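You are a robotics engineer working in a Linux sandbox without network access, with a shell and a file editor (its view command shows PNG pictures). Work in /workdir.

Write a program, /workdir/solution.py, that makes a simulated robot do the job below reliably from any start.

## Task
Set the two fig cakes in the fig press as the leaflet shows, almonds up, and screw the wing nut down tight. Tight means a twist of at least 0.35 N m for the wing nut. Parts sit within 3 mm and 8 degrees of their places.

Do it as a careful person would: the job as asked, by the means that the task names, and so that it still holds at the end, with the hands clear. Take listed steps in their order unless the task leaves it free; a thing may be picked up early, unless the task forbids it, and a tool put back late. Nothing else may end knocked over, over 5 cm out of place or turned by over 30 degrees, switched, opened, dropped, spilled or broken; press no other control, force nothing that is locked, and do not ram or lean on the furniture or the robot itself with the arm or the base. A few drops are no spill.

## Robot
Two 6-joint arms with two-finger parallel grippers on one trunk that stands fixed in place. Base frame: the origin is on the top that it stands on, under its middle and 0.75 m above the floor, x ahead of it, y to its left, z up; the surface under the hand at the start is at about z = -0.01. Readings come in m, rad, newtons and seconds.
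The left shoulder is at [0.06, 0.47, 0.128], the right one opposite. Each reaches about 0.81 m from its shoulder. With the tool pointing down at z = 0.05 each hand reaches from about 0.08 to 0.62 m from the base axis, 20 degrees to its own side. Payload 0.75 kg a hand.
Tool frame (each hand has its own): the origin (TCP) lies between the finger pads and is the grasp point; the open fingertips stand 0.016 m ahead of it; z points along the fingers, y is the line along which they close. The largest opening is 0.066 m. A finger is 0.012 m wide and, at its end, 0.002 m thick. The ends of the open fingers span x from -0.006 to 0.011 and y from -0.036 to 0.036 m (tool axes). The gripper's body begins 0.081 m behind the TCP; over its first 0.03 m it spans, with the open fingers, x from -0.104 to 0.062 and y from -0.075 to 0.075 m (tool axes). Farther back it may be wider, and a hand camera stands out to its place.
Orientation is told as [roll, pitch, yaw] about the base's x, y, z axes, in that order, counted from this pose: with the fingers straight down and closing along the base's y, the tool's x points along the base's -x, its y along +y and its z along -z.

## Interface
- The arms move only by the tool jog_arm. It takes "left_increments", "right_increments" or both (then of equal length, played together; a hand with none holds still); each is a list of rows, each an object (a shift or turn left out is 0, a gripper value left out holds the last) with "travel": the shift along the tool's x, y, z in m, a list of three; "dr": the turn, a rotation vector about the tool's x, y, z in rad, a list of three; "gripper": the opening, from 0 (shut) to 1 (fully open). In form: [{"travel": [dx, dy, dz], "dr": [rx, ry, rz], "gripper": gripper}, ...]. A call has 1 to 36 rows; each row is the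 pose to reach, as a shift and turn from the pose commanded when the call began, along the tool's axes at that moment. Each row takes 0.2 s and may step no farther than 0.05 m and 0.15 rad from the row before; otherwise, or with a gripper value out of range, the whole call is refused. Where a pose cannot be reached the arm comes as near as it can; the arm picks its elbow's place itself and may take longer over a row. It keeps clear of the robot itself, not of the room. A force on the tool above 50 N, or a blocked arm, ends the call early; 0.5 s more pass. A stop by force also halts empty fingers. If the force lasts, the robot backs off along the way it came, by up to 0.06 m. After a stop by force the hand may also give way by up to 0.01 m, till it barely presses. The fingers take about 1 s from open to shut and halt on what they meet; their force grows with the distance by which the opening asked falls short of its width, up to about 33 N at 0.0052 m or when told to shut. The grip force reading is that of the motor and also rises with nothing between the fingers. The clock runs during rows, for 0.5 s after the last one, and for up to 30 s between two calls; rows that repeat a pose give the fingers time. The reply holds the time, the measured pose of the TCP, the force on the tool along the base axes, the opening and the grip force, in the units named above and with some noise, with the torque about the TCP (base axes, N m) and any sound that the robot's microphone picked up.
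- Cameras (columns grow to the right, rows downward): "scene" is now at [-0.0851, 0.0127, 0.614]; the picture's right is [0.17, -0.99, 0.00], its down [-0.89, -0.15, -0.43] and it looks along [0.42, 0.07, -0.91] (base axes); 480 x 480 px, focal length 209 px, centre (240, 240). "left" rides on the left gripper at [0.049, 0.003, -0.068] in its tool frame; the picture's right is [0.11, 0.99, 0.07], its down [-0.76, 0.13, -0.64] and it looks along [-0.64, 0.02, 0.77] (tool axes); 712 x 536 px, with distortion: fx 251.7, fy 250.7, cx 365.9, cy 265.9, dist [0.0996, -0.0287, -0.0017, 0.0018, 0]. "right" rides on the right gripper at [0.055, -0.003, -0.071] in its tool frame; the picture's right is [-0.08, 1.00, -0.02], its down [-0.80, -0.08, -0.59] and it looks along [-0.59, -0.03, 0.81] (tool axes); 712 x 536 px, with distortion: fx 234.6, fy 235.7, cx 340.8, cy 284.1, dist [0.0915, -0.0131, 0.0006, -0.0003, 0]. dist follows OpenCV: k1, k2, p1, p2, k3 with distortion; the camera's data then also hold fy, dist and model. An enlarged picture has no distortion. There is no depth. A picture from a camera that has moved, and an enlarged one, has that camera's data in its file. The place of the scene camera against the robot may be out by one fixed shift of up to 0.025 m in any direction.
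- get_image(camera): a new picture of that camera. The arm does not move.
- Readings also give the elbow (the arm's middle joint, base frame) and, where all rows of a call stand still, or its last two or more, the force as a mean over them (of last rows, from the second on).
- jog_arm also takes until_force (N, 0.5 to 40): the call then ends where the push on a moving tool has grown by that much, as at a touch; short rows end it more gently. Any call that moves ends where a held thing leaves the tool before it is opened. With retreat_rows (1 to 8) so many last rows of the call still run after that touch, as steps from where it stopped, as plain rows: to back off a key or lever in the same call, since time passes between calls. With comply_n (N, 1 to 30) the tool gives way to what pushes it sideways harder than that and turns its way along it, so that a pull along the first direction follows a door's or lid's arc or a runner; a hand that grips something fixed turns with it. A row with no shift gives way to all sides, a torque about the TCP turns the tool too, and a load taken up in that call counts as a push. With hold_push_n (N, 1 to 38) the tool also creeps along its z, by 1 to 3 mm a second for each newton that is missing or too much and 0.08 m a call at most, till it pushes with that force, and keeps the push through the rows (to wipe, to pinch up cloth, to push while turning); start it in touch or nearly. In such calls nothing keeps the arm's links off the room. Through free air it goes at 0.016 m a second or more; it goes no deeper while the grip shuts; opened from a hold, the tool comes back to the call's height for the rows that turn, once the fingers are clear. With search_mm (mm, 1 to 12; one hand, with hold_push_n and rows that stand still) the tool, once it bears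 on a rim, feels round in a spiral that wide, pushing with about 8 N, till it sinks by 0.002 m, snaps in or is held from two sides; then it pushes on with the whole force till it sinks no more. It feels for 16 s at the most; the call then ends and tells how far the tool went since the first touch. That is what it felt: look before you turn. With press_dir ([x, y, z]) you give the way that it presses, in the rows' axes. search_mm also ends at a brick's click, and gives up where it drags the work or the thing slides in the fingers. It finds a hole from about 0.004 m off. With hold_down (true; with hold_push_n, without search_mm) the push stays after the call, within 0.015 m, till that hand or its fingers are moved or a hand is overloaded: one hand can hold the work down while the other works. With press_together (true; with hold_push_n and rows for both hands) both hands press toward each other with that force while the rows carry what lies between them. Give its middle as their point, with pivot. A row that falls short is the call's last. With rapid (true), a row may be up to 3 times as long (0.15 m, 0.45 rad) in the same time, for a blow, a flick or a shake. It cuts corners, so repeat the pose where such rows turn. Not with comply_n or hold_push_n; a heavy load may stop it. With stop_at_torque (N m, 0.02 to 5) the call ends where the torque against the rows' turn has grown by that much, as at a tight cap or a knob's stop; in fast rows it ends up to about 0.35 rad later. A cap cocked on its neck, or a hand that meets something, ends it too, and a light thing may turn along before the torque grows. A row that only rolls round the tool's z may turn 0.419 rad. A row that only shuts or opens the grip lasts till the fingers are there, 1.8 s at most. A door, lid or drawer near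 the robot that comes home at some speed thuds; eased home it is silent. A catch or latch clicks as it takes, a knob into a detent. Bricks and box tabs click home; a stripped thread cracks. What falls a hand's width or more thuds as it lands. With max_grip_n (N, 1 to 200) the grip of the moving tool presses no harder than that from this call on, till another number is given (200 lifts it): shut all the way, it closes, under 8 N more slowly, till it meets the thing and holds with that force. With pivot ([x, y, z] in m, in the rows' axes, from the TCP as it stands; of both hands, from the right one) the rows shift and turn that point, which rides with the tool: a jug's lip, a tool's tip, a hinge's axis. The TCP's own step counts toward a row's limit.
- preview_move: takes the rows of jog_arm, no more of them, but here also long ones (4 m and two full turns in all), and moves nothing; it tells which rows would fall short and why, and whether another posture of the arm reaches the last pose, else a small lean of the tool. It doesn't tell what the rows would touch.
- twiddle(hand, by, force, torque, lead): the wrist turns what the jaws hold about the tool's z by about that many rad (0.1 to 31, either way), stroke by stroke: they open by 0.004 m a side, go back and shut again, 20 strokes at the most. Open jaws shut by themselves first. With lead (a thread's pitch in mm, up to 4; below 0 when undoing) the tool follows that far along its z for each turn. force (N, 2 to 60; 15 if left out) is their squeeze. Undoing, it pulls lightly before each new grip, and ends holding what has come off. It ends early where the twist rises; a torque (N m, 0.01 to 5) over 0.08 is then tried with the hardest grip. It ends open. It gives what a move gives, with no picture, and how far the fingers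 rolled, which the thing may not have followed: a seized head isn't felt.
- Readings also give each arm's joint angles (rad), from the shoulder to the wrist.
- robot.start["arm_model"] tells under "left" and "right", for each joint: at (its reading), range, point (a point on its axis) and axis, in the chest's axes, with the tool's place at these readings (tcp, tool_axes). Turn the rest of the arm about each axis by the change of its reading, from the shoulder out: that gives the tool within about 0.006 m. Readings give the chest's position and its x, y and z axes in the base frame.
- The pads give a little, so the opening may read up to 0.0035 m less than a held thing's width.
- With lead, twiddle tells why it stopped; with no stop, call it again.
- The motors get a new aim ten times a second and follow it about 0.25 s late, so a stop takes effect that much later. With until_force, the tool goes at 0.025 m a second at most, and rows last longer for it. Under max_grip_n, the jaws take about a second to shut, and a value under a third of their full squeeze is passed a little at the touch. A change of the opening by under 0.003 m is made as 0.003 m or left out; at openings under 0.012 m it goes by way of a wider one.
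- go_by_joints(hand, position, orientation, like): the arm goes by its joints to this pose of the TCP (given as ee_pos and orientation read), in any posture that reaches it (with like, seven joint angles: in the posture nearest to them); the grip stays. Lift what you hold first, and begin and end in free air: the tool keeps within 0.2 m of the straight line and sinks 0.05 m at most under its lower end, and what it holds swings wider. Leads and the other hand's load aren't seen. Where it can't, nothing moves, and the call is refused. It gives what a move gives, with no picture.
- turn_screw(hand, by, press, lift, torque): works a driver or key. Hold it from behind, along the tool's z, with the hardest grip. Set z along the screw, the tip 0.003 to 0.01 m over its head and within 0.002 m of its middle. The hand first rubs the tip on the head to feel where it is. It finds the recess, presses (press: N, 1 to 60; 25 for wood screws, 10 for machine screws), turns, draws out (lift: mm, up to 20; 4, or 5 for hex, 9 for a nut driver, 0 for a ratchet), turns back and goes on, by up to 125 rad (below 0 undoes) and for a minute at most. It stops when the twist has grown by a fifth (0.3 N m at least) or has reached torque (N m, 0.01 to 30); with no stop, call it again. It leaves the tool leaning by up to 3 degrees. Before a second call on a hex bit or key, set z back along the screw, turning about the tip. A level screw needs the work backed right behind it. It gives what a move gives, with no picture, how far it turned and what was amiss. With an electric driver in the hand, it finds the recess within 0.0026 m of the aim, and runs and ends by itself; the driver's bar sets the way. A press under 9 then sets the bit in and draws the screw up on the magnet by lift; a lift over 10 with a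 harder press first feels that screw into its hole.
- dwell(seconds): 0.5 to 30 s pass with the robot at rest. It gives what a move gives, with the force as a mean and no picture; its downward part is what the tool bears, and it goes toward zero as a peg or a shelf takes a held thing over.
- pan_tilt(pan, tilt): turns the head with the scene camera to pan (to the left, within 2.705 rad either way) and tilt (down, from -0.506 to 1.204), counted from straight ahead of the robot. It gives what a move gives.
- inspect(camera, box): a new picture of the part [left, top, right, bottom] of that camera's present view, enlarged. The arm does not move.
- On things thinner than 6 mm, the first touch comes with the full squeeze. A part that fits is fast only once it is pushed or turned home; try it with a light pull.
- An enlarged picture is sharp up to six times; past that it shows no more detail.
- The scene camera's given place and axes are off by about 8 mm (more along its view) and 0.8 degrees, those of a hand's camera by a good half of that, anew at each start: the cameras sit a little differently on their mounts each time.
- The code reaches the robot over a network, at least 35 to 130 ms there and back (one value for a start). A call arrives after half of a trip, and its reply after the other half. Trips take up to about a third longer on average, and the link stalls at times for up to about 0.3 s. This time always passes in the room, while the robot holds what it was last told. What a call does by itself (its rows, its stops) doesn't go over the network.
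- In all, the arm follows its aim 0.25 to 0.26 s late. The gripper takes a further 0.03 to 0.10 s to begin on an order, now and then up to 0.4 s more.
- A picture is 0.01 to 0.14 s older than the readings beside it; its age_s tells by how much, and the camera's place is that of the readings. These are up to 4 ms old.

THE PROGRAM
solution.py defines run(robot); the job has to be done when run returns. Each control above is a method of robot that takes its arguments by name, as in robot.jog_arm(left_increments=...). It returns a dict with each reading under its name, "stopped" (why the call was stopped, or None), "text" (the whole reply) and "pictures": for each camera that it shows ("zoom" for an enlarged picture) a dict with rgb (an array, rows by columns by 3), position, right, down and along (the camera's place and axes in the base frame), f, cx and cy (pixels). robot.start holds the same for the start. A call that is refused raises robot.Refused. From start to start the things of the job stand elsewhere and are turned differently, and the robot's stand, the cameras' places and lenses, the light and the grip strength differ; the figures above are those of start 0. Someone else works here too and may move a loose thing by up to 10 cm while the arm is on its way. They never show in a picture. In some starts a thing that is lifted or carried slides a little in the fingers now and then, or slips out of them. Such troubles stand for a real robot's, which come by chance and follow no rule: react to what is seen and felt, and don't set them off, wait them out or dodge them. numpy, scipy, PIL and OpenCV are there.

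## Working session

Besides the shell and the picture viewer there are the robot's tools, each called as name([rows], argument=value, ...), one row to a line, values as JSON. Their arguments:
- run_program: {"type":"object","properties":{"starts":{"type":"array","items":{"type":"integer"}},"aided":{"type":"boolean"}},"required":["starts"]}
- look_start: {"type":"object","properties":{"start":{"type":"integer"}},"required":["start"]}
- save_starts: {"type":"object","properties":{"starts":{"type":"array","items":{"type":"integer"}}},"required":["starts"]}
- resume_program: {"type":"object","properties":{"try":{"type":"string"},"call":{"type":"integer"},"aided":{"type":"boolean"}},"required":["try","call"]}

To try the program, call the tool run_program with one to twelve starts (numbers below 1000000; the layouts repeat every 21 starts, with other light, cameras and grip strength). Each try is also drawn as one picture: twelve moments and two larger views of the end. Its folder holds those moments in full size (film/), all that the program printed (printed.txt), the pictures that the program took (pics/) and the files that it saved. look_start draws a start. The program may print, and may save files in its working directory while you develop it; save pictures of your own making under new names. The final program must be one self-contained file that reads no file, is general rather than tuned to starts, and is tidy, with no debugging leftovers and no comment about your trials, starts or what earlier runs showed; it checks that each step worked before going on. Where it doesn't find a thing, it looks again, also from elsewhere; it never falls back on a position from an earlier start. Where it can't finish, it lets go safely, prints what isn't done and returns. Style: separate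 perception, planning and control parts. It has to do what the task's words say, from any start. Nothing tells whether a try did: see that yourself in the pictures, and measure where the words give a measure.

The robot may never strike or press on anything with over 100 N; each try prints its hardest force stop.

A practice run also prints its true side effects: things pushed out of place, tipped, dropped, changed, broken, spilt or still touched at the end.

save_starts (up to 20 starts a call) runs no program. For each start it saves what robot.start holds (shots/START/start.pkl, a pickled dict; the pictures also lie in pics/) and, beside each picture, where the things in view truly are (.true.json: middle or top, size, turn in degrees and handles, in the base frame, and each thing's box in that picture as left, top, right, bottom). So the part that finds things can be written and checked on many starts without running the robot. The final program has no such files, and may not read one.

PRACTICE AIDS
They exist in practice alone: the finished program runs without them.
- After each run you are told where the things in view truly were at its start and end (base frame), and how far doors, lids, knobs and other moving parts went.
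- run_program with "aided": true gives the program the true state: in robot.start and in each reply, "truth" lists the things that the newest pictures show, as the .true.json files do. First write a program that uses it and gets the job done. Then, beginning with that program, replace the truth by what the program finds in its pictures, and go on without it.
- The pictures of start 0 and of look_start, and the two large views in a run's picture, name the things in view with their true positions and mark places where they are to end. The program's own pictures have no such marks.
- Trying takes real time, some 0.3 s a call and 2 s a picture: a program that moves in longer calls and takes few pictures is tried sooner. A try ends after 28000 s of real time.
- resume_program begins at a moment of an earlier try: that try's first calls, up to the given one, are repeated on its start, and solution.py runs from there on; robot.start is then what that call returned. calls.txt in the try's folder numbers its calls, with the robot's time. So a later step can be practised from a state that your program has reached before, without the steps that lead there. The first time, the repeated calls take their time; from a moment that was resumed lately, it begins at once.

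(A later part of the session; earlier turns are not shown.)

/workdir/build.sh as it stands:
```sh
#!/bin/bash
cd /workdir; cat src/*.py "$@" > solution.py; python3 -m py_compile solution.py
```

run_program(starts=[300,301,302,303,304,305,306,307,308,309,310,311])

```text
start 300: the program ran to its end; ended at 1412 s after 1198 calls; force stops 0; side effects: none; picture: runs/039_start300/film.png
truly, at the start (base frame, m): press base middle [0.262, 0.089, 0.077], turned -89.0 degrees; steel mould middle [0.081, 0.314, 0.017], turned -93.0 degrees; fig cake middle [0.29, 0.467, 0.018], turned 3.0 degrees; wooden follower middle [0.234, -0.147, 0.016], turned -134.0 degrees; steel mould middle [0.172, 0.328, 0.017], turned -115.0 degrees; fig cake middle [0.271, 0.381, 0.018], turned -73.0 degrees; wooden follower middle [0.359, -0.105, 0.016], turned 18.0 degrees; press bar middle [0.486, -0.032, 0.002], turned -98.0 degrees; press spring middle [0.101, -0.101, 0.016], turned -35.0 degrees; brass washer middle [0.093, -0.159, 0.015], turned -76.0 degrees; wing nut middle [0.073, -0.236, 0.014], turned -117.0 degrees; leaflet middle [0.536, 0.462, 0.13], turned -95.0 degrees; fig board middle [0.277, 0.418, -0.002], turned -86.0 degrees; peg board middle [0.093, -0.159, 0.005], turned -85.0 degrees; stoneware crock middle [0.581, -0.303, 0.069], turned -82.0 degrees
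truly, at the end (base frame, m): press base middle [0.261, 0.092, 0.077], turned -89.0 degrees; steel mould middle [0.262, 0.021, 0.045], turned -137.0 degrees; wooden follower middle [0.261, 0.021, 0.078], turned -89.0 degrees; steel mould middle [0.26, 0.162, 0.045], turned -23.0 degrees; wooden follower middle [0.26, 0.161, 0.078], turned 90.0 degrees; press bar middle [0.26, 0.092, 0.098], turned -89.0 degrees; press spring middle [0.26, 0.092, 0.122], turned -7.0 degrees; brass washer middle [0.26, 0.092, 0.14], turned -95.0 degrees; wing nut middle [0.261, 0.092, 0.155], turned -176.0 degrees; fig board middle [0.277, 0.418, -0.002], turned -86.0 degrees; leaflet middle [0.536, 0.462, 0.13], turned -95.0 degrees
1196  watch q=0.57 d=[ 0.8  0.2 -1.5] r=[ 0.   0.  -0.5]
Done: the press is assembled and its nut is tight.
1198  end t=1779 cpu=177

start 301: the program ran to its end; ended at 1311 s after 1117 calls; force stops 0; side effects: none; picture: runs/039_start301/film.png
truly, at the start (base frame, m): press base middle [0.18, 0.083, 0.084], turned -98.0 degrees; steel mould middle [0.039, 0.314, 0.021], turned -62.0 degrees; fig cake middle [0.214, -0.206, 0.02], turned 111.0 degrees; wooden follower middle [0.31, -0.083, 0.02], turned -85.0 degrees; steel mould middle [0.252, 0.319, 0.021], turned -66.0 degrees; fig cake middle [0.198, -0.13, 0.02], turned 126.0 degrees; wooden follower middle [0.394, -0.215, 0.02], turned -6.0 degrees; press bar middle [0.387, -0.045, 0.006], turned -104.0 degrees; press spring middle [0.356, 0.216, 0.02], turned 104.0 degrees; brass washer middle [0.354, 0.255, 0.02], turned 104.0 degrees; wing nut middle [0.344, 0.33, 0.018], turned -53.0 degrees; fig board middle [0.199, -0.173, 0.001], turned 91.0 degrees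; peg board middle [0.354, 0.255, 0.009], turned 92.0 degrees; leaflet middle [0.584, 0.355, 0.12], turned -92.0 degrees; stoneware crock middle [0.585, -0.284, 0.068], turned -77.0 degrees
truly, at the end (base frame, m): press base middle [0.18, 0.084, 0.084], turned -98.0 degrees; steel mould middle [0.17, 0.012, 0.051], turned -115.0 degrees; fig cake middle [0.168, 0.012, 0.046], turned 3.0 degrees; wooden follower middle [0.191, 0.156, 0.084], turned -98.0 degrees; steel mould middle [0.19, 0.156, 0.051], turned 2.0 degrees; fig cake middle [0.189, 0.156, 0.046], turned 136.0 degrees; wooden follower middle [0.17, 0.012, 0.085], turned 82.0 degrees; press bar middle [0.18, 0.084, 0.105], turned -98.0 degrees; press spring middle [0.179, 0.084, 0.13], turned 76.0 degrees; brass washer middle [0.18, 0.085, 0.148], turned 65.0 degrees; wing nut middle [0.18, 0.084, 0.164], turned -128.0 degrees; peg board middle [0.354, 0.255, 0.009], turned 92.0 degrees; leaflet middle [0.584, 0.355, 0.12], turned -92.0 degrees; fig board middle [0.199, -0.173, 0.001], turned 91.0 degrees
1115  watch q=0.58 d=[ 1.1  0.7 -1.2] r=[ 0.   0.  -0.5]
Done: the press is assembled and its nut is tight.
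1117  end t=1744 cpu=121

start 302: the program ran to its end; ended at 1291 s after 1090 calls; force stops 0; side effects: none; picture: runs/039_start302/film.png
truly, at the start (base frame, m): press base middle [0.217, 0.069, 0.072], turned -95.0 degrees; steel mould middle [0.101, 0.306, 0.016], turned -55.0 degrees; fig cake middle [0.164, -0.14, 0.016], turned 153.0 degrees; wooden follower middle [0.173, 0.332, 0.015], turned -91.0 degrees; steel mould middle [0.313, -0.149, 0.016], turned -77.0 degrees; fig cake middle [0.164, -0.231, 0.016], turned 48.0 degrees; wooden follower middle [0.3, -0.24, 0.015], turned -49.0 degrees; press bar middle [0.391, -0.117, 0.002], turned -102.0 degrees; press spring middle [0.319, 0.422, 0.015], turned 88.0 degrees; brass washer middle [0.325, 0.346, 0.014], turned 85.0 degrees; wing nut middle [0.355, 0.281, 0.013], turned 94.0 degrees; fig board middle [0.153, -0.185, -0.002], turned -87.0 degrees; peg board middle [0.325, 0.346, 0.005], turned -81.0 degrees; leaflet middle [0.517, 0.387, 0.129], turned -100.0 degrees; stoneware crock middle [0.62, -0.318, 0.066], turned -100.0 degrees
truly, at the end (base frame, m): press base middle [0.216, 0.07, 0.072], turned -95.0 degrees; steel mould middle [0.222, 0.136, 0.042], turned 75.0 degrees; fig cake middle [0.221, 0.135, 0.039], turned 168.0 degrees; wooden follower middle [0.222, 0.136, 0.074], turned 85.0 degrees; steel mould middle [0.21, 0.005, 0.042], turned -172.0 degrees; fig cake middle [0.209, 0.005, 0.038], turned 69.0 degrees; wooden follower middle [0.209, 0.005, 0.073], turned -96.0 degrees; press bar middle [0.215, 0.07, 0.092], turned -96.0 degrees; press spring middle [0.216, 0.069, 0.115], turned 43.0 degrees; brass washer middle [0.216, 0.069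, 0.131], turned 106.0 degrees; wing nut middle [0.216, 0.07, 0.146], turned -180.0 degrees; peg board middle [0.325, 0.346, 0.005], turned -81.0 degrees; leaflet middle [0.517, 0.387, 0.129], turned -100.0 degrees; fig board middle [0.153, -0.185, -0.002], turned -87.0 degrees
1088  watch q=0.51 d=[ 0.5  0.5 -0.6] r=[ 0.   0.  -0.7]
Done: the press is assembled and its nut is tight.
1090  end t=1671 cpu=128

start 303: the program ran to its end; ended at 1444 s after 1202 calls; force stops 0; side effects: none; picture: runs/039_start303/film.png
truly, at the start (base frame, m): press base middle [0.27, 0.064, 0.084], turned -103.0 degrees; steel mould middle [0.09, 0.328, 0.023], turned -64.0 degrees; fig cake middle [0.15, -0.287, 0.024], turned -132.0 degrees; wooden follower middle [0.341, -0.142, 0.022], turned -130.0 degrees; steel mould middle [0.272, 0.303, 0.023], turned -54.0 degrees; fig cake middle [0.22, -0.211, 0.024], turned 163.0 degrees; wooden follower middle [0.428, -0.201, 0.022], turned -25.0 degrees; press bar middle [0.467, -0.056, 0.008], turned -89.0 degrees; press spring middle [0.449, 0.233, 0.022], turned -59.0 degrees; brass washer middle [0.445, 0.315, 0.022], turned 66.0 degrees; wing nut middle [0.452, 0.368, 0.02], turned 158.0 degrees; peg board middle [0.445, 0.315, 0.011], turned 82.0 degrees; leaflet middle [0.666, 0.286, 0.128], turned -87.0 degrees; fig board middle [0.185, -0.251, 0.004], turned 61.0 degrees; stoneware crock middle [0.684, -0.316, 0.077], turned -112.0 degrees
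truly, at the end (base frame, m): press base middle [0.27, 0.064, 0.084], turned -104.0 degrees; steel mould middle [0.254, -0.005, 0.051], turned -123.0 degrees; fig cake middle [0.253, -0.005, 0.047], turned 8.0 degrees; wooden follower middle [0.287, 0.133, 0.085], turned -103.0 degrees; steel mould middle [0.287, 0.133, 0.051], turned 8.0 degrees; fig cake middle [0.287, 0.132, 0.047], turned 130.0 degrees; wooden follower middle [0.254, -0.004, 0.085], turned 77.0 degrees; press bar middle [0.271, 0.064, 0.105], turned -103.0 degrees; press spring middle [0.271, 0.064, 0.129], turned -93.0 degrees; brass washer middle [0.271, 0.064, 0.147], turned 142.0 degrees; wing nut middle [0.27, 0.064, 0.162], turned 80.0 degrees; fig board middle [0.185, -0.251, 0.004], turned 61.0 degrees; peg board middle [0.445, 0.315, 0.011], turned 82.0 degrees
1200  watch q=0.54 d=[-0.5  0.1  0.8] r=[ 0.  0. -0.]
Done: the press is assembled and its nut is tight.
1202  end t=1819 cpu=163

start 304: the program ran to its end; ended at 1504 s after 1239 calls; force stops 0; side effects: none; picture: runs/039_start304/film.png
truly, at the start (base frame, m): press base middle [0.139, 0.027, 0.082], turned -103.0 degrees; steel mould middle [0.18, 0.3, 0.018], turned -85.0 degrees; fig cake middle [0.311, 0.316, 0.018], turned -24.0 degrees; wooden follower middle [0.289, -0.062, 0.017], turned -146.0 degrees; steel mould middle [0.282, 0.077, 0.018], turned -108.0 degrees; fig cake middle [0.267, 0.234, 0.018], turned 103.0 degrees; wooden follower middle [0.297, -0.258, 0.017], turned -65.0 degrees; press bar middle [0.408, -0.131, 0.002], turned -100.0 degrees; press spring middle [0.094, -0.173, 0.017], turned -102.0 degrees; brass washer middle [0.052, -0.234, 0.017], turned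 55.0 degrees; wing nut middle [0.021, -0.312, 0.015], turned -21.0 degrees; leaflet middle [0.469, 0.268, 0.128], turned -99.0 degrees; fig board middle [0.29, 0.266, -0.002], turned -99.0 degrees; stoneware crock middle [0.477, -0.489, 0.07], turned -50.0 degrees; peg board middle [0.052, -0.234, 0.006], turned -113.0 degrees
truly, at the end (base frame, m): press base middle [0.141, 0.027, 0.082], turned -103.0 degrees; steel mould middle [0.158, 0.1, 0.048], turned -8.0 degrees; wooden follower middle [0.158, 0.099, 0.083], turned -104.0 degrees; steel mould middle [0.123, -0.046, 0.048], turned -124.0 degrees; wooden follower middle [0.123, -0.045, 0.083], turned -103.0 degrees; press bar middle [0.14, 0.026, 0.105], turned -104.0 degrees; press spring middle [0.141, 0.028, 0.13], turned -146.0 degrees; brass washer middle [0.141, 0.028, 0.149], turned 40.0 degrees; wing nut middle [0.141, 0.027, 0.166], turned -115.0 degrees; stoneware crock middle [0.477, -0.489, 0.07], turned -50.0 degrees; fig board middle [0.29, 0.266, -0.002], turned -99.0 degrees; leaflet middle [0.469, 0.268, 0.128], turned -99.0 degrees; peg board middle [0.052, -0.234, 0.006], turned -114.0 degrees
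1237  watch q=0.57 d=[-0.2 -0.  -0.6] r=[ 0.   0.  -0.3]
Done: the press is assembled and its nut is tight.
1239  end t=1898 cpu=190

start 305: the program ran to its end; ended at 1344 s after 1115 calls; force stops 0; side effects: none; picture: runs/039_start305/film.png
truly, at the start (base frame, m): press base middle [0.162, -0.001, 0.075], turned -96.0 degrees; steel mould middle [0.167, 0.341, 0.019], turned -139.0 degrees; fig cake middle [0.03, -0.211, 0.019], turned 78.0 degrees; wooden follower middle [0.265, -0.183, 0.018], turned -126.0 degrees; steel mould middle [0.145, 0.247, 0.019], turned -100.0 degrees; fig cake middle [-0.031, -0.304, 0.019], turned 35.0 degrees; wooden follower middle [0.193, -0.273, 0.018], turned -13.0 degrees; press bar middle [0.379, -0.14, 0.005], turned -123.0 degrees; press spring middle [0.262, 0.301, 0.018], turned -16.0 degrees; brass washer middle [0.294, 0.251, 0.018], turned 99.0 degrees; wing nut middle [0.316, 0.199, 0.016], turned 106.0 degrees; leaflet middle [0.497, 0.266, 0.129], turned -107.0 degrees; peg board middle [0.294, 0.251, 0.008], turned -81.0 degrees; fig board middle [-0.005, -0.247, 0.001], turned -119.0 degrees
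truly, at the end (base frame, m): press base middle [0.161, -0.005, 0.075], turned -96.0 degrees; steel mould middle [0.168, 0.06, 0.045], turned -42.0 degrees; fig cake middle [0.168, 0.06, 0.041], turned -86.0 degrees; wooden follower middle [0.168, 0.059, 0.076], turned -97.0 degrees; steel mould middle [0.153, -0.069, 0.045], turned -153.0 degrees; fig cake middle [0.152, -0.069, 0.041], turned -38.0 degrees; wooden follower middle [0.154, -0.069, 0.076], turned 83.0 degrees; press bar middle [0.162, -0.005, 0.094], turned -97.0 degrees; wing nut middle [0.161, -0.005, 0.147], turned 150.0 degrees; stoneware crock middle [0.367, -0.54, 0.072], turned -126.0 degrees; peg board middle [0.294, 0.251, 0.008], turned -80.0 degrees; leaflet middle [0.497, 0.266, 0.129], turned -107.0 degrees
1113  watch q=0.54 d=[-1.2 -0.1  1.4] r=[ 0.   0.  -0.3]
Done: the press is assembled and its nut is tight.
1115  end t=1709 cpu=129

start 306: the program ran to its end; ended at 1498 s after 1188 calls; force stops 0; side effects: none; picture: runs/039_start306/film.png
truly, at the start (base frame, m): press base middle [0.227, 0.045, 0.079], turned -109.0 degrees; steel mould middle [0.228, 0.377, 0.017], turned -141.0 degrees; fig cake middle [0.454, 0.263, 0.017], turned -107.0 degrees; wooden follower middle [0.291, -0.13, 0.016], turned -144.0 degrees; steel mould middle [0.28, 0.273, 0.017], turned -104.0 degrees; fig cake middle [0.423, 0.17, 0.017], turned -89.0 degrees; wooden follower middle [0.3, -0.243, 0.016], turned 5.0 degrees; press bar middle [0.441, -0.122, 0.002], turned -71.0 degrees; press spring middle [0.137, -0.116, 0.016], turned 36.0 degrees; brass washer middle [0.114, -0.198, 0.016], turned 85.0 degrees; wing nut middle [0.1, -0.259, 0.014], turned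 -47.0 degrees; fig board middle [0.445, 0.227, -0.002], turned -96.0 degrees; peg board middle [0.114, -0.198, 0.005], turned -113.0 degrees; leaflet middle [0.653, 0.228, 0.115], turned -112.0 degrees; stoneware crock middle [0.457, -0.501, 0.06], turned -117.0 degrees
truly, at the end (base frame, m): press base middle [0.227, 0.045, 0.079], turned -109.0 degrees; steel mould middle [0.251, 0.113, 0.046], turned -86.0 degrees; wooden follower middle [0.251, 0.112, 0.08], turned -109.0 degrees; steel mould middle [0.203, -0.024, 0.046], turned 146.0 degrees; wooden follower middle [0.204, -0.023, 0.08], turned 70.0 degrees; press bar middle [0.227, 0.045, 0.101], turned -109.0 degrees; press spring middle [0.227, 0.046, 0.126], turned 90.0 degrees; brass washer middle [0.227, 0.045, 0.144], turned 76.0 degrees; wing nut middle [0.227, 0.045, 0.16], turned 153.0 degrees; stoneware crock middle [0.457, -0.501, 0.06], turned -117.0 degrees; peg board middle [0.114, -0.198, 0.005], turned -113.0 degrees
1186  watch q=0.57 d=[ 0.2 -0.2 -1.3] r=[ 0.  0. -0.]
Done: the press is assembled and its nut is tight.
1188  end t=1808 cpu=150

start 307: the program ran to its end; ended at 1664 s after 1311 calls; force stops 0; side effects: none; picture: runs/039_start307/film.png
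truly, at the start (base frame, m): press base middle [0.255, 0.1, 0.076], turned -83.0 degrees; steel mould middle [0.192, -0.233, 0.016], turned -108.0 degrees; fig cake middle [0.292, 0.374, 0.016], turned 83.0 degrees; wooden follower middle [0.206, -0.122, 0.015], turned -100.0 degrees; steel mould middle [0.188, 0.318, 0.016], turned -81.0 degrees; fig cake middle [0.326, 0.305, 0.016], turned -92.0 degrees; wooden follower middle [0.104, 0.338, 0.015], turned -15.0 degrees; press bar middle [0.385, -0.089, 0.001], turned -114.0 degrees; press spring middle [0.12, -0.101, 0.015], turned 14.0 degrees; brass washer middle [0.105, -0.165, 0.014], turned 94.0 degrees; wing nut middle [0.073, -0.224, 0.013], turned 68.0 degrees; stoneware crock middle [0.517, -0.367, 0.062], turned -104.0 degrees; fig board middle [0.312, 0.342, -0.003], turned -88.0 degrees; leaflet middle [0.543, 0.382, 0.131], turned -79.0 degrees
truly, at the end (base frame, m): press base middle [0.254, 0.099, 0.076], turned -84.0 degrees; steel mould middle [0.262, 0.029, 0.044], turned 63.0 degrees; wooden follower middle [0.262, 0.029, 0.077], turned -83.0 degrees; steel mould middle [0.246, 0.169, 0.044], turned 15.0 degrees; wooden follower middle [0.247, 0.168, 0.077], turned 96.0 degrees; press bar middle [0.255, 0.1, 0.097], turned -84.0 degrees; press spring middle [0.254, 0.1, 0.121], turned 50.0 degrees; brass washer middle [0.255, 0.1, 0.138], turned 110.0 degrees; wing nut middle [0.254, 0.099, 0.154], turned -7.0 degrees; fig board middle [0.312, 0.342, -0.003], turned -88.0 degrees; leaflet middle [0.543, 0.382, 0.131], turned -79.0 degrees; stoneware crock middle [0.517, -0.367, 0.062], turned -104.0 degrees
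1309  watch q=0.58 d=[ 0.6 -0.2 -1.1] r=[ 0.   0.  -0.4]
Done: the press is assembled and its nut is tight.
1311  end t=2077 cpu=209

start 308: the program ran to its end; ended at 1403 s after 1161 calls; force stops 0; side effects: none; picture: runs/039_start308/film.png
truly, at the start (base frame, m): press base middle [0.214, 0.113, 0.074], turned -93.0 degrees; steel mould middle [0.312, -0.096, 0.015], turned -125.0 degrees; fig cake middle [0.362, 0.4, 0.015], turned -19.0 degrees; wooden follower middle [0.217, 0.353, 0.014], turned -147.0 degrees; steel mould middle [0.112, 0.3, 0.015], turned -86.0 degrees; fig cake middle [0.353, 0.33, 0.015], turned 107.0 degrees; wooden follower middle [0.308, -0.181, 0.014], turned 9.0 degrees; press bar middle [0.417, -0.09, 0.001], turned -88.0 degrees; press spring middle [0.183, -0.06, 0.014], turned -171.0 degrees; brass washer middle [0.18, -0.137, 0.014], turned -107.0 degrees; wing nut middle [0.177, -0.22, 0.012], turned -45.0 degrees; peg board middle [0.18, -0.137, 0.004], turned -89.0 degrees; fig board middle [0.35, 0.364, -0.003], turned -94.0 degrees; leaflet middle [0.574, 0.372, 0.12], turned -97.0 degrees
truly, at the end (base frame, m): press base middle [0.213, 0.113, 0.074], turned -94.0 degrees; steel mould middle [0.207, 0.046, 0.043], turned 33.0 degrees; wooden follower middle [0.218, 0.181, 0.074], turned 86.0 degrees; steel mould middle [0.217, 0.181, 0.043], turned 29.0 degrees; wooden follower middle [0.208, 0.046, 0.074], turned 86.0 degrees; press bar middle [0.213, 0.114, 0.094], turned -94.0 degrees; press spring middle [0.213, 0.114, 0.117], turned -87.0 degrees; brass washer middle [0.213, 0.114, 0.134], turned -114.0 degrees; wing nut middle [0.213, 0.113, 0.149], turned -61.0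 degrees; fig board middle [0.35, 0.364, -0.003], turned -94.0 degrees; stoneware crock middle [0.544, -0.406, 0.065], turned -115.0 degrees; leaflet middle [0.574, 0.372, 0.12], turned -97.0 degrees
1159  watch q=0.56 d=[ 0.3 -0.1 -0.5] r=[ 0.  0. -1.]
Done: the press is assembled and its nut is tight.
1161  end t=1810 cpu=148

start 309: the program ran to its end; ended at 1355 s after 1121 calls; force stops 0; side effects: none; picture: runs/039_start309/film.png
truly, at the start (base frame, m): press base middle [0.241, 0.06, 0.089], turned -80.0 degrees; steel mould middle [0.035, 0.2, 0.025], turned -48.0 degrees; fig cake middle [0.337, 0.363, 0.025], turned -88.0 degrees; wooden follower middle [0.358, -0.134, 0.024], turned -107.0 degrees; steel mould middle [0.35, -0.221, 0.025], turned -82.0 degrees; fig cake middle [0.287, 0.278, 0.025], turned 153.0 degrees; wooden follower middle [0.154, 0.255, 0.024], turned -33.0 degrees; press bar middle [0.434, -0.054, 0.009], turned -95.0 degrees; press spring middle [0.244, -0.17, 0.024], turned 168.0 degrees; brass washer middle [0.244, -0.258, 0.023], turned 96.0 degrees; wing nut middle [0.234, -0.337, 0.022], turned -92.0 degrees; peg board middle [0.244, -0.258, 0.012], turned -95.0 degrees; fig board middle [0.312, 0.318, 0.004], turned -95.0 degrees; stoneware crock middle [0.644, -0.339, 0.072], turned -118.0 degrees; leaflet middle [0.528, 0.404, 0.122], turned -68.0 degrees
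truly, at the end (base frame, m): press base middle [0.24, 0.061, 0.089], turned -81.0 degrees; steel mould middle [0.228, 0.136, 0.055], turned 96.0 degrees; wooden follower middle [0.253, -0.014, 0.09], turned -80.0 degrees; steel mould middle [0.252, -0.014, 0.055], turned -75.0 degrees; wooden follower middle [0.228, 0.136, 0.09], turned -81.0 degrees; press bar middle [0.241, 0.062, 0.112], turned -80.0 degrees; press spring middle [0.241, 0.062, 0.137], turned 177.0 degrees; brass washer middle [0.24, 0.061, 0.156], turned 118.0 degrees; wing nut middle [0.24, 0.061, 0.173], turned -1.0 degrees; fig board middle [0.312, 0.318, 0.004], turned -95.0 degrees; leaflet middle [0.528, 0.404, 0.122], turned -68.0 degrees; peg board middle [0.243, -0.258, 0.012], turned -94.0 degrees
1119  watch q=0.54 d=[ 0.3 -0.1 -0.3] r=[ 0.   0.  -0.3]
Done: the press is assembled and its nut is tight.
1121  end t=1709 cpu=126

start 310: the program ran to its end; ended at 1443 s after 1199 calls; force stops 0; side effects: none; picture: runs/039_start310/film.png
truly, at the start (base frame, m): press base middle [0.212, 0.089, 0.082], turned -100.0 degrees; steel mould middle [0.161, 0.352, 0.017], turned -85.0 degrees; fig cake middle [0.15, -0.141, 0.016], turned -152.0 degrees; wooden follower middle [0.246, 0.311, 0.016], turned -92.0 degrees; steel mould middle [0.283, -0.088, 0.017], turned -85.0 degrees; fig cake middle [0.123, -0.245, 0.016], turned 54.0 degrees; wooden follower middle [0.278, -0.206, 0.016], turned -34.0 degrees; press bar middle [0.431, -0.099, 0.001], turned -152.0 degrees; press spring middle [0.422, 0.418, 0.016], turned -45.0 degrees; brass washer middle [0.382, 0.385, 0.016], turned 47.0 degrees; wing nut middle [0.349, 0.306, 0.014], turned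 -110.0 degrees; fig board middle [0.142, -0.203, -0.004], turned -95.0 degrees; leaflet middle [0.562, 0.307, 0.132], turned -105.0 degrees; peg board middle [0.382, 0.385, 0.004], turned -120.0 degrees; stoneware crock middle [0.468, -0.445, 0.068], turned -120.0 degrees
truly, at the end (base frame, m): press base middle [0.222, 0.07, 0.082], turned -100.0 degrees; steel mould middle [0.235, 0.144, 0.047], turned -4.0 degrees; fig cake middle [0.235, 0.145, 0.043], turned -122.0 degrees; wooden follower middle [0.235, 0.143, 0.082], turned -100.0 degrees; steel mould middle [0.209, -0.004, 0.047], turned -110.0 degrees; fig cake middle [0.208, -0.004, 0.043], turned 20.0 degrees; wooden follower middle [0.209, -0.003, 0.083], turned 80.0 degrees; press bar middle [0.222, 0.071, 0.104], turned -100.0 degrees; press spring middle [0.222, 0.07, 0.13], turned -145.0 degrees; brass washer middle [0.223, 0.071, 0.149], turned -8.0 degrees; wing nut middle [0.222, 0.07, 0.165], turned 89.0 degrees; stoneware crock middle [0.468, -0.445, 0.068], turned -120.0 degrees; peg board middle [0.382, 0.385, 0.004], turned -120.0 degrees; leaflet middle [0.562, 0.307, 0.132], turned -105.0 degrees; fig board middle [0.142, -0.203, -0.004], turned -95.0 degrees
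1197  watch q=0.52 d=[ 0.4 -0.  -1.2] r=[ 0.   0.  -0.4]
Done: the press is assembled and its nut is tight.
1199  end t=1825 cpu=162

start 311: the program ran to its end; ended at 1413 s after 1137 calls; force stops 0; side effects: none; picture: runs/039_start311/film.png
truly, at the start (base frame, m): press base middle [0.123, 0.054, 0.076], turned -85.0 degrees; steel mould middle [0.044, 0.29, 0.017], turned -42.0 degrees; fig cake middle [0.252, 0.403, 0.018], turned 36.0 degrees; wooden follower middle [0.281, 0.0, 0.016], turned -108.0 degrees; steel mould middle [0.107, 0.335, 0.017], turned -97.0 degrees; fig cake middle [0.27, 0.292, 0.018], turned 18.0 degrees; wooden follower middle [0.356, -0.153, 0.016], turned -7.0 degrees; press bar middle [0.42, -0.017, 0.002], turned -31.0 degrees; press spring middle [0.159, -0.138, 0.016], turned 2.0 degrees; brass washer middle [0.167, -0.202, 0.016], turned 96.0 degrees; wing nut middle [0.158, -0.285, 0.014], turned -141.0 degrees; peg board middle [0.167, -0.202, 0.005], turned -83.0 degrees; fig board middle [0.263, 0.358, -0.001], turned -95.0 degrees; stoneware crock middle [0.589, -0.271, 0.069], turned -45.0 degrees; leaflet middle [0.428, 0.476, 0.127], turned -84.0 degrees
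truly, at the end (base frame, m): press base middle [0.12, 0.057, 0.076], turned -86.0 degrees; steel mould middle [0.125, -0.012, 0.045], turned 6.0 degrees; wooden follower middle [0.117, 0.125, 0.077], turned -87.0 degrees; steel mould middle [0.116, 0.125, 0.045], turned 42.0 degrees; wooden follower middle [0.124, -0.012, 0.077], turned 93.0 degrees; press bar middle [0.12, 0.056, 0.097], turned -87.0 degrees; press spring middle [0.12, 0.057, 0.12], turned -70.0 degrees; brass washer middle [0.12, 0.056, 0.138], turned 111.0 degrees; wing nut middle [0.12, 0.057, 0.153], turned 6.0 degrees; leaflet middle [0.428, 0.476, 0.127], turned -84.0 degrees; fig board middle [0.263, 0.358, -0.001], turned -95.0 degrees; peg board middle [0.167, -0.203, 0.005], turned -83.0 degrees
1135  watch q=0.48 d=[-0.1 -0.6  0.3] r=[ 0.   0.  -1.1]
Done: the press is assembled and its nut is tight.
1137  end t=1803 cpu=129
```

```bash
cd /workdir && ls && grep -n Setback runs/039_start*/out.txt runs/039_start*/printed.txt | head -50; diff -r src src_bak_039 && echo same
```

```text
__pycache__
build.sh
exp
pics
runs
shots
solution.py
src
src_bak_019
src_bak_031
src_bak_033
src_bak_035
src_bak_037
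src_bak_039
start0
tools
runs/039_start300/out.txt:131:Setback: the follower is not where it was expected.
runs/039_start301/out.txt:177:Setback: the bar's hole is not seen.
runs/039_start302/out.txt:9:Setback: the mould is not where it was expected.
runs/039_start303/out.txt:9:Setback: the mould is not where it was expected.
runs/039_start304/out.txt:114:Setback: the follower is not where it was expected.
runs/039_start307/out.txt:289:Setback: the nut is not where it was expected.
runs/039_start310/out.txt:174:Setback: the follower slipped out of the right hand.
runs/039_start310/out.txt:333:Setback: the open fingers met the nut.
runs/039_start310/out.txt:339:Setback: the press has been moved.
same
```

```bash
cd /workdir && ./build.sh && python3 tools/lint.py; wc -l solution.py; wc -l src/*.py; grep -n -i "debug\|truth\|open(\|savez\|imwrite\|pickle\|trial\|start [0-9]" solution.py | head -20
```

```text
lines 2613 long []
2613 solution.py
   152 src/00_geometry.py
   154 src/05_solids.py
    92 src/10_parts.py
   270 src/20_views.py
   154 src/25_fit.py
   115 src/27_search.py
   281 src/30_world.py
   390 src/40_plan.py
    56 src/45_leaflet.py
   252 src/50_control.py
    76 src/55_cameras.py
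   261 src/60_skills.py
   176 src/70_press.py
   184 src/80_job.py
  2613 total
```

```bash
cd /workdir && ls runs/039_start310 && sed -n 160,200p runs/039_start310/out.txt | cut -c1-220 && echo ...... && sed -n 305,420p runs/039_start310/out.txt | cut -c1-220
```

```text
calls.txt
ck_1005.pkl
ck_108.pkl
ck_180.pkl
ck_258.pkl
ck_331.pkl
ck_405.pkl
ck_482.pkl
ck_520.pkl
ck_548.pkl
ck_618.pkl
ck_703.pkl
ck_788.pkl
ck_857.pkl
ck_929.pkl
ck_969.pkl
ck_977.pkl
f001.jpg
f002.jpg
f003.jpg
f004.jpg
f005.jpg
f006.jpg
f007.jpg
f008.jpg
f009.jpg
f010.jpg
f011.jpg
f012.jpg
f013.jpg
f014.jpg
f015.jpg
f016.jpg
f017.jpg
f018.jpg
f019.jpg
f020.jpg
f021.jpg
f022.jpg
f023.jpg
f024.jpg
f025.jpg
f026.jpg
f027.jpg
f028.jpg
f029.jpg
f030.jpg
f031.jpg
f032.jpg
f033.jpg
f034.jpg
f035.jpg
f036.jpg
f037.jpg
f038.jpg
f039.jpg
f040.jpg
f041.jpg
f042.jpg
f043.jpg
f044.jpg
f045.jpg
f046.jpg
f047.jpg
f048.jpg
f049.jpg
f050.jpg
f051.jpg
f052.jpg
f053.jpg
f054.jpg
f055.jpg
f056.jpg
f057.jpg
f058.jpg
f059.jpg
f060.jpg
f061.jpg
f062.jpg
f063.jpg
f064.jpg
f065.jpg
f066.jpg
f067.jpg
f068.jpg
f069.jpg
f070.jpg
f071.jpg
f072.jpg
f073.jpg
f074.jpg
f075.jpg
f076.jpg
f077.jpg
f078.jpg
f079.jpg
f080.jpg
f081.jpg
f082.jpg
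f083.jpg
f084.jpg
f085.jpg
f086.jpg
f087.jpg
f088.jpg
f089.jpg
f090.jpg
f091.jpg
f092.jpg
f093.jpg
f094.jpg
f095.jpg
f096.jpg
f097.jpg
f098.jpg
f099.jpg
f100.jpg
f101.jpg
f102.jpg
f103.jpg
f104.jpg
f105.jpg
f106.jpg
f107.jpg
f108.jpg
f109.jpg
f110.jpg
f111.jpg
f112.jpg
f113.jpg
f114.jpg
f115.jpg
f116.jpg
f117.jpg
f118.jpg
f119.jpg
f120.jpg
f121.jpg
f122.jpg
f123.jpg
f124.jpg
f125.jpg
f126.jpg
f127.jpg
f128.jpg
f129.jpg
f130.jpg
f131.jpg
f132.jpg
f133.jpg
f134.jpg
f135.jpg
f136.jpg
f137.jpg
f138.jpg
f139.jpg
f140.jpg
f141.jpg
f142.jpg
f143.jpg
f144.jpg
f145.jpg
f146.jpg
f147.jpg
f148.jpg
f149.jpg
f150.jpg
film
film.png
fits.pkl
out.txt
pics
printed.txt
solution.py
start.pkl
 493   fit#65 follower q=0.54 d=[ 1.5 -0.9 -3.3] r=[ 0.   0.  -0.3]
 493   fit#66 follower q=0.56 d=[ 1.4 -1.  -3.3] r=[-0.4  0.1 -0.3]
 493   next_move -> right cost 0.2 lean -10 w 42.6 to [196.1  15.   58.8]
 496   fit#67 follower q=0.55 d=[-0.2  0.1  0. ] r=[0. 0. 0.]
 496   fit#68 follower q=0.55 d=[-0.2  0.1  0. ] r=[0. 0. 0.]
 511   approach ->  | 77:1.4/-0.3/0 70:1.4/1.2/3 66:0.8/1.3/4 62:0.4/-0.1/4 58:0.5/0.3/4 54:0.3/-1.6/1 50:0.4/0.0/4 46:0.9/0.9/4 45:0.7/0.0/4 44:0.5/0.2/5 43:0.5/0.7/4 42:0.8/-0.0/4 41:0.1/-0.1/5 40:0.8/-0.0/4 F=[1.5 1.8
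 512   grip -> w=42.6 f=22.7
 516   rise ->  | 43:1.7/-3.2/-7 47:1.5/-2.3/-7 53:0.8/-2.4/-7 60:0.3/-0.8/-7 F=[-0.2 -0.9 -6.8]
 518    fit#69 follower q=0.58 d=[-0.2  0.1 -0.4] r=[-0.1 -0.8 -0.6]
 518    fit#70 follower q=0.58 d=[-0.2  0.1 -0.4] r=[-0.2 -0.8 -0.7]
 518   see_load -> [(array([ 4.9,  0.2, 20.5]), array([ -9.5,  -0.4, -56.5]), 'w', 42.6)]
 519    watch q=0.54 d=[-0.2 -0.   0.4] r=[0.  0.  0.1]
 520    !! jog_arm {'stopped': 'stopped in row 5 (right hand): the held thing left the tool; the commanded pose is now the measured one'}
 520    TROUBLE the follower slipped out of the right hand 
Setback: the follower slipped out of the right hand.
 520   recover 
 522    watch q=0.54 d=[-0.4  0.   0.9] r=[0.  0.  0.1]
 548  recover -> scale 1.071 table -8.1 follower [ 277 -194   19] t1 q0.58, spring [415 422  16] t0 q0.56, washer [375 388  16] t0 q0.73, nut [341 307  17] t0 q0.63, bar [430 -96   2] t0 q0.85, base [208  89  82] t0 q0.5
 548  fill ======== follower -70  t=871 cpu=120
 548   next_move -> right cost 0.2 lean -10 w 42.6 to [196.1  14.9  58.8]
 550   watch q=0.57 d=[-0.5  0.1  1.4] r=[ 0.  0. -0.]
 556   fit#71 follower q=0.46 d=[ 0.8 -0.6 -2.2] r=[-0.   0.  -0.3]
 556   fit#72 follower q=0.51 d=[ 0.9 -0.4 -2.4] r=[1.5 0.2 0.2]
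 556   next_move -> right cost 0.2 lean -10 w 42.6 to [196.1  14.9  58.8]
 559   fit#73 follower q=0.50 d=[ 0.1 -0.1  0. ] r=[0. 0. 0.]
 559   fit#74 follower q=0.50 d=[ 0.1 -0.1  0. ] r=[0. 0. 0.]
 570   approach ->  | 77:1.6/1.7/3 70:1.6/2.1/5 66:1.0/0.8/3 63:0.4/0.9/5 59:0.1/-0.2/5 55:0.6/0.3/4 51:0.5/0.5/4 47:0.3/-0.1/4 43:0.2/-0.1/5 40:0.4/-0.8/4 F=[1.  0.9 3.9]
 571   grip -> w=42.6 f=22.6
 575   rise ->  | 43:2.0/-3.4/-7 47:0.6/-2.3/-7 53:0.9/-2.2/-8 60:0.7/-0.9/-6 F=[ 0.3 -0.8 -6.3]
 577    fit#75 follower q=0.58 d=[ 0.3  0.3 -0.7] r=[-0.6 -0.2 -0. ]
 577    fit#76 follower q=0.59 d=[ 0.3  0.3 -0.7] r=[-0.6 -0.1 -0. ]
 577   see_load -> [(array([ 5.2,  0.2, 21.1]), array([ -9.7,  -0.6, -56.5]), 'w', 42.6)]
 578    watch q=0.56 d=[-0.5  0.   1.3] r=[ 0.  0. -0.]
 582    watch q=0.57 d=[-0.5  0.1  1.4] r=[ 0.  0. -0.]
 585    fit#77 mould q=0.52 d=[ 0.4  0.  -0.3] r=[0. 0. 0.]
 585    fit#78 mould q=0.51 d=[ 0.4  0.  -0.3] r=[0. 0. 0.]
 585   aim_at_seat -> [196.1  15.1  58.9]
 588    fit#79 follower q=0.61 d=[-0.  0. -0.] r=[-0.   0.7  0. ]
 588    fit#80 follower q=0.61 d=[-0. -0.  0.] r=[0.  0.8 0. ]
 588   see_load -> [(array([ 5.2,  0.2, 21.1]), array([-10.4,  -0.6, -56.3]), 'w', 42.6)]
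 597   approach ->  | 140:1.7/-0.4/2 134:0.7/-2.1/2 130:0.8/0.7/1 129:0.4/0.3/3 128:0.2/0.8/3 124:0.8/1.9/3 123:0.7/-0.9/3 122:0.7/0.1/3 F=[-0.1 -0.6  2.7]
......
 921   rise ->  | 181:0.5/-0.4/-3 185:0.8/0.6/-4 191:0.8/-1.5/-6 200:1.0/-1.3/-6 203:0.4/-1.2/-5 F=[ 0.6  0.1 -5.4]
 929   fit#119 nut q=0.56 d=[ 0.4 -0.7 -1.9] r=[-1.5  0.4  0.8]
 929   fit#120 nut q=0.56 d=[ 0.3 -0.7 -1.9] r=[-1.5  0.4  0.8]
 929   holds nut True [ 0.4 -0.7 -1.9] tilt 1.2 spin 0.4
 929  finish 
 936   fit#121 nut q=0.60 d=[-0.   0.  -0.1] r=[-0. -0. -0.]
 936   fit#122 nut q=0.59 d=[-0.   0.  -0.1] r=[ 0.  0. -0.]
 948   approach ->  | 220:3.2/2.0/4 213:3.1/1.2/4 209:2.1/-0.9/3 207:0.6/-1.0/3 203:0.6/2.1/4 199:0.2/-0.5/4 195:0.3/-0.5/4 191:0.3/1.4/3 187:0.4/1.1/4 183:0.5/0.4/4 180:0.2/0.1/4 F=[ 0.2 -1.1  3.8]
 949   grip -> w=20.1 f=22.3
 949   push_down Tz 0.00 Fz 2
 950   push_down -> Tz 0.00 Fz 18 miss [ 0.4 -0.2  2. ]
 951   twist -> z 176.4 miss [ 0.4 -0.1  2.9] q6 80 Fz 16 Tz 0.05 w 20.1
 951   push_down Tz 0.05 Fz 16
 952   push_down -> Tz 0.08 Fz 1 miss [ 0.3 -0.1  2.8]
 954   twist -> z 175.0 miss [ 0.1 -0.5  4.3] q6 -100 Fz 2 Tz -0.02 w 65.7
 956   fit#123 nut q=0.58 d=[-0.1 -0.   0. ] r=[ 0.  -0.   0.9]
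 956   fit#124 nut q=0.59 d=[-0. -0.  0.] r=[-0. -0.  0.]
 961   grip -> w=21.0 f=22.2
 961   push_down Tz 0.00 Fz -1
 962   push_down -> Tz -0.07 Fz 6 miss [-0.1 -0.7  4.4]
 963   twist -> z 174.3 miss [ 0.9 -0.1  4.2] q6 80 Fz 10 Tz 0.05 w 20.7
 963   push_down Tz 0.05 Fz 10
 964   push_down -> Tz 0.07 Fz -4 miss [ 0.9 -0.1  4.1]
 966    !! jog_arm {'stopped': 'stopped in row 21 (left hand): the torque grew by the amount asked; the commanded pose is now the measured one'}
 966   twist -> z 176.1 miss [0. 0. 0.] q6 -55 Fz 2 Tz 0.02 w 66.0
 966   TROUBLE the open fingers met the nut 179:0.4/-4.1/1 179:0.4/-4.1/3 179:0.4/-4.1/0 179:1.1/-4.4/-4
 967   push_down Tz 0.00 Fz 3
 968   push_down -> Tz 0.01 Fz 1 miss [0. 0. 0.]
Setback: the open fingers met the nut.
 969   recover 
 976    rise ->  | 179:1.1/-1.9/-4 183:0.9/-2.6/-5 189:0.3/-1.8/-5 198:0.2/-2.0/-5 211:0.8/-0.7/-5 221:0.2/-0.7/-4 F=[-0.9  0.9 -4.4]
 977    watch q=0.17 d=[ 3.2 -2.7 -1.1] r=[0.  0.  0.3]
 977    watch q=0.17 d=[ 3.2 -2.7 -1.1] r=[0.  0.  0.3]
 977    TROUBLE the press has been moved 
Setback: the press has been moved.
 977   recover 
 979    watch q=0.56 d=[ 0.2 -0.  -0.5] r=[0. 0. 0.]
1005  recover -> scale 1.071 table -8.1 base [218  71  82] t0 q0.58
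1005  finish 
1007   watch q=0.56 d=[ 0.1 -0.  -0.1] r=[0. 0. 0.]
1013   fit#125 nut q=0.52 d=[-0. -0.  0.] r=[ 0. -0.  0.]
1013   fit#126 nut q=0.51 d=[ 0. -0.  0.] r=[0. 0. 0.]
1027   approach ->  | 218:0.4/0.8/3 211:1.0/2.4/4 207:0.6/-1.6/4 205:0.5/0.5/1 201:0.5/1.8/5 197:1.0/-1.9/3 193:0.3/0.4/3 189:0.6/0.5/4 185:0.7/-0.9/2 184:0.5/-0.0/3 180:0.7/1.7/5 179:0.8/0.1/4 178:0.5/-1.4/3 F=[ 1.5 -2.
1028   grip -> w=20.4 f=22.7
1028   push_down Tz 0.02 Fz 1
1029   push_down -> Tz 0.00 Fz 13 miss [0.5 0.3 2.1]
1030   twist -> z 174.6 miss [-0.6 -0.4  2.4] q6 80 Fz 19 Tz 0.04 w 20.4
1030   push_down Tz 0.04 Fz 19
1031   push_down -> Tz 0.01 Fz 1 miss [-0.6 -0.5  2.3]
1033   twist -> z 173.0 miss [0.7 0.4 4. ] q6 -100 Fz 2 Tz 0.00 w 65.7
1035   fit#127 nut q=0.59 d=[ 0.  0. -0.] r=[ 0.  0. -0.]
1035   fit#128 nut q=0.59 d=[-0.  0.  0.] r=[-0.  0. -0.]
1040   grip -> w=20.4 f=22.8
1040   push_down Tz -0.01 Fz 0
1041   push_down -> Tz -0.03 Fz 9 miss [ 0.2 -0.8  2.5]
1042   twist -> z 174.0 miss [ 0.8 -0.5  2.3] q6 80 Fz 12 Tz 0.07 w 20.4
1042   push_down Tz 0.07 Fz 12
1043   push_down -> Tz 0.06 Fz -1 miss [ 0.8 -0.5  2.2]
1045   twist -> z 175.1 miss [-1.   0.1  1.2] q6 -100 Fz -4 Tz -0.04 w 66.0
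1047   fit#129 nut q=0.62 d=[-0.1 -0.   0.1] r=[-0.  -0.   0.1]
1052   grip -> w=20.1 f=22.3
1052   push_down Tz -0.04 Fz 1
1053   push_down -> Tz -0.05 Fz 3 miss [-0.1 -0.1  1.2]
1054   twist -> z 174.3 miss [ 0.7 -0.1  1.4] q6 80 Fz 6 Tz 0.08 w 20.1
1054   push_down Tz 0.08 Fz 6
1055   push_down -> Tz 0.05 Fz 0 miss [ 0.6 -0.1  1.2]
1057   twist -> z 174.5 miss [ 0.2 -0.4  1.2] q6 -100 Fz -2 Tz 0.02 w 66.0
1059   fit#130 nut q=0.62 d=[-0. -0.  0.] r=[-0.  0. -0.]
1064   grip -> w=20.1 f=21.9
1064   push_down Tz 0.02 Fz -0
1065   push_down -> Tz -0.02 Fz 4 miss [ 0.2 -0.3  1.4]
1066   twist -> z 173.6 miss [0.5 0.1 1.4] q6 80 Fz 5 Tz 0.06 w 20.1
1066   push_down Tz 0.06 Fz 5
1067   push_down -> Tz 0.09 Fz 1 miss [ 0.5 -0.   1.3]
1069   twist -> z 174.6 miss [-0.3  0.5  0.5] q6 -100 Fz -3 Tz -0.03 w 65.7
1071   fit#131 nut q=0.59 d=[ 0.1  0.  -0. ] r=[ 0. -0. -0.]
1071   fit#132 nut q=0.58 d=[-0.  -0.   0.1] r=[-0. -0. -0.]
1074   grip -> w=20.1 f=22.2
1074   push_down Tz -0.01 Fz 0
1075   push_down -> Tz 0.02 Fz 7 miss [ 0.1 -0.1  0.6]
1076   twist -> z 173.2 miss [ 0.3 -0.1  1.2] q6 80 Fz 12 Tz 0.09 w 20.1
1076   push_down Tz 0.09 Fz 12
1077   push_down -> Tz 0.06 Fz 0 miss [ 0.3 -0.1  1.1]
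1079   twist -> z 174.3 miss [-0.3 -0.1  0.1] q6 -100 Fz 1 Tz -0.01 w 66.0
1081   fit#133 nut q=0.59 d=[-0.  -0.   0.1] r=[ 0.  -0.   0.1]
1081   fit#134 nut q=0.59 d=[-0.5 -0.1  0.6] r=[ 0.   0.  -0.5]
1083   grip -> w=20.1 f=22.2
1083   push_down Tz -0.02 Fz 2
1084   push_down -> Tz 0.00 Fz 9 miss [-0.2 -0.3  0.7]
1085   twist -> z 173.5 miss [ 0.5 -0.   0.3] q6 80 Fz 14 Tz 0.08 w 19.8
1085   push_down Tz 0.08 Fz 14
1086   push_down -> Tz 0.09 Fz -0 miss [ 0.5 -0.   0.2]
1088   twist -> z 173.6 miss [0.  0.2 0.2] q6 -100 Fz -1 Tz -0.06 w 66.0
1090   fit#135 nut q=0.59 d=[-0.  -0.   0.1] r=[ 0.  0. -0.]
1090   fit#136 nut q=0.61 d=[-0.1  0.1  0.1] r=[ 0.   0.  -0.6]
1092   grip -> w=20.1 f=22.9
1092   push_down Tz 0.01 Fz -0
1093   push_down -> Tz -0.01 Fz 11 miss [ 0.1 -0.   0.6]
1094   twist -> z 172.6 miss [ 0.3 -0.4  0.6] q6 80 Fz 8 Tz 0.04 w 20.1
1094   push_down Tz 0.04 Fz 8
1095   push_down -> Tz 0.04 Fz 0 miss [ 0.3 -0.4  0.5]
1097   twist -> z 172.7 miss [ 0.5 -0.2  0.5] q6 -100 Fz -2 Tz -0.01 w 65.7
1099   fit#137 nut q=0.59 d=[-0.  -0.   0.1] r=[0.  0.  0.1]
1099   fit#138 nut q=0.58 d=[-0.1 -0.1  0.1] r=[ 0.  -0.   0.1]
1104   grip -> w=19.8 f=22.7
1104   push_down Tz 0.01 Fz 0
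1105   push_down -> Tz 0.01 Fz 9 miss [ 0.3 -0.2  0.2]
1106   twist -> z 172.2 miss [ 0.2 -0.2  0.4] q6 80 Fz 9 Tz 0.07 w 19.8
1106   push_down Tz 0.07 Fz 9
1107   push_down -> Tz 0.08 Fz -2 miss [ 0.2 -0.3  0.4]
1109   twist -> z 172.2 miss [-0.4  0.4  0.3] q6 -100 Fz -1 Tz -0.02 w 66.0
1111   fit#139 nut q=0.61 d=[-0.  0. -0.] r=[-0.   0.  -0.1]
1113   grip -> w=19.8 f=22.9
1113   push_down Tz 0.01 Fz -0
1114   push_down -> Tz -0.01 Fz 9 miss [-0.3 -0.  -0.6]
1115    !! jog_arm {'stopped': 'stopped in row 9 (left hand): the torque grew by the amount asked; the commanded pose is now the measured one'}
```

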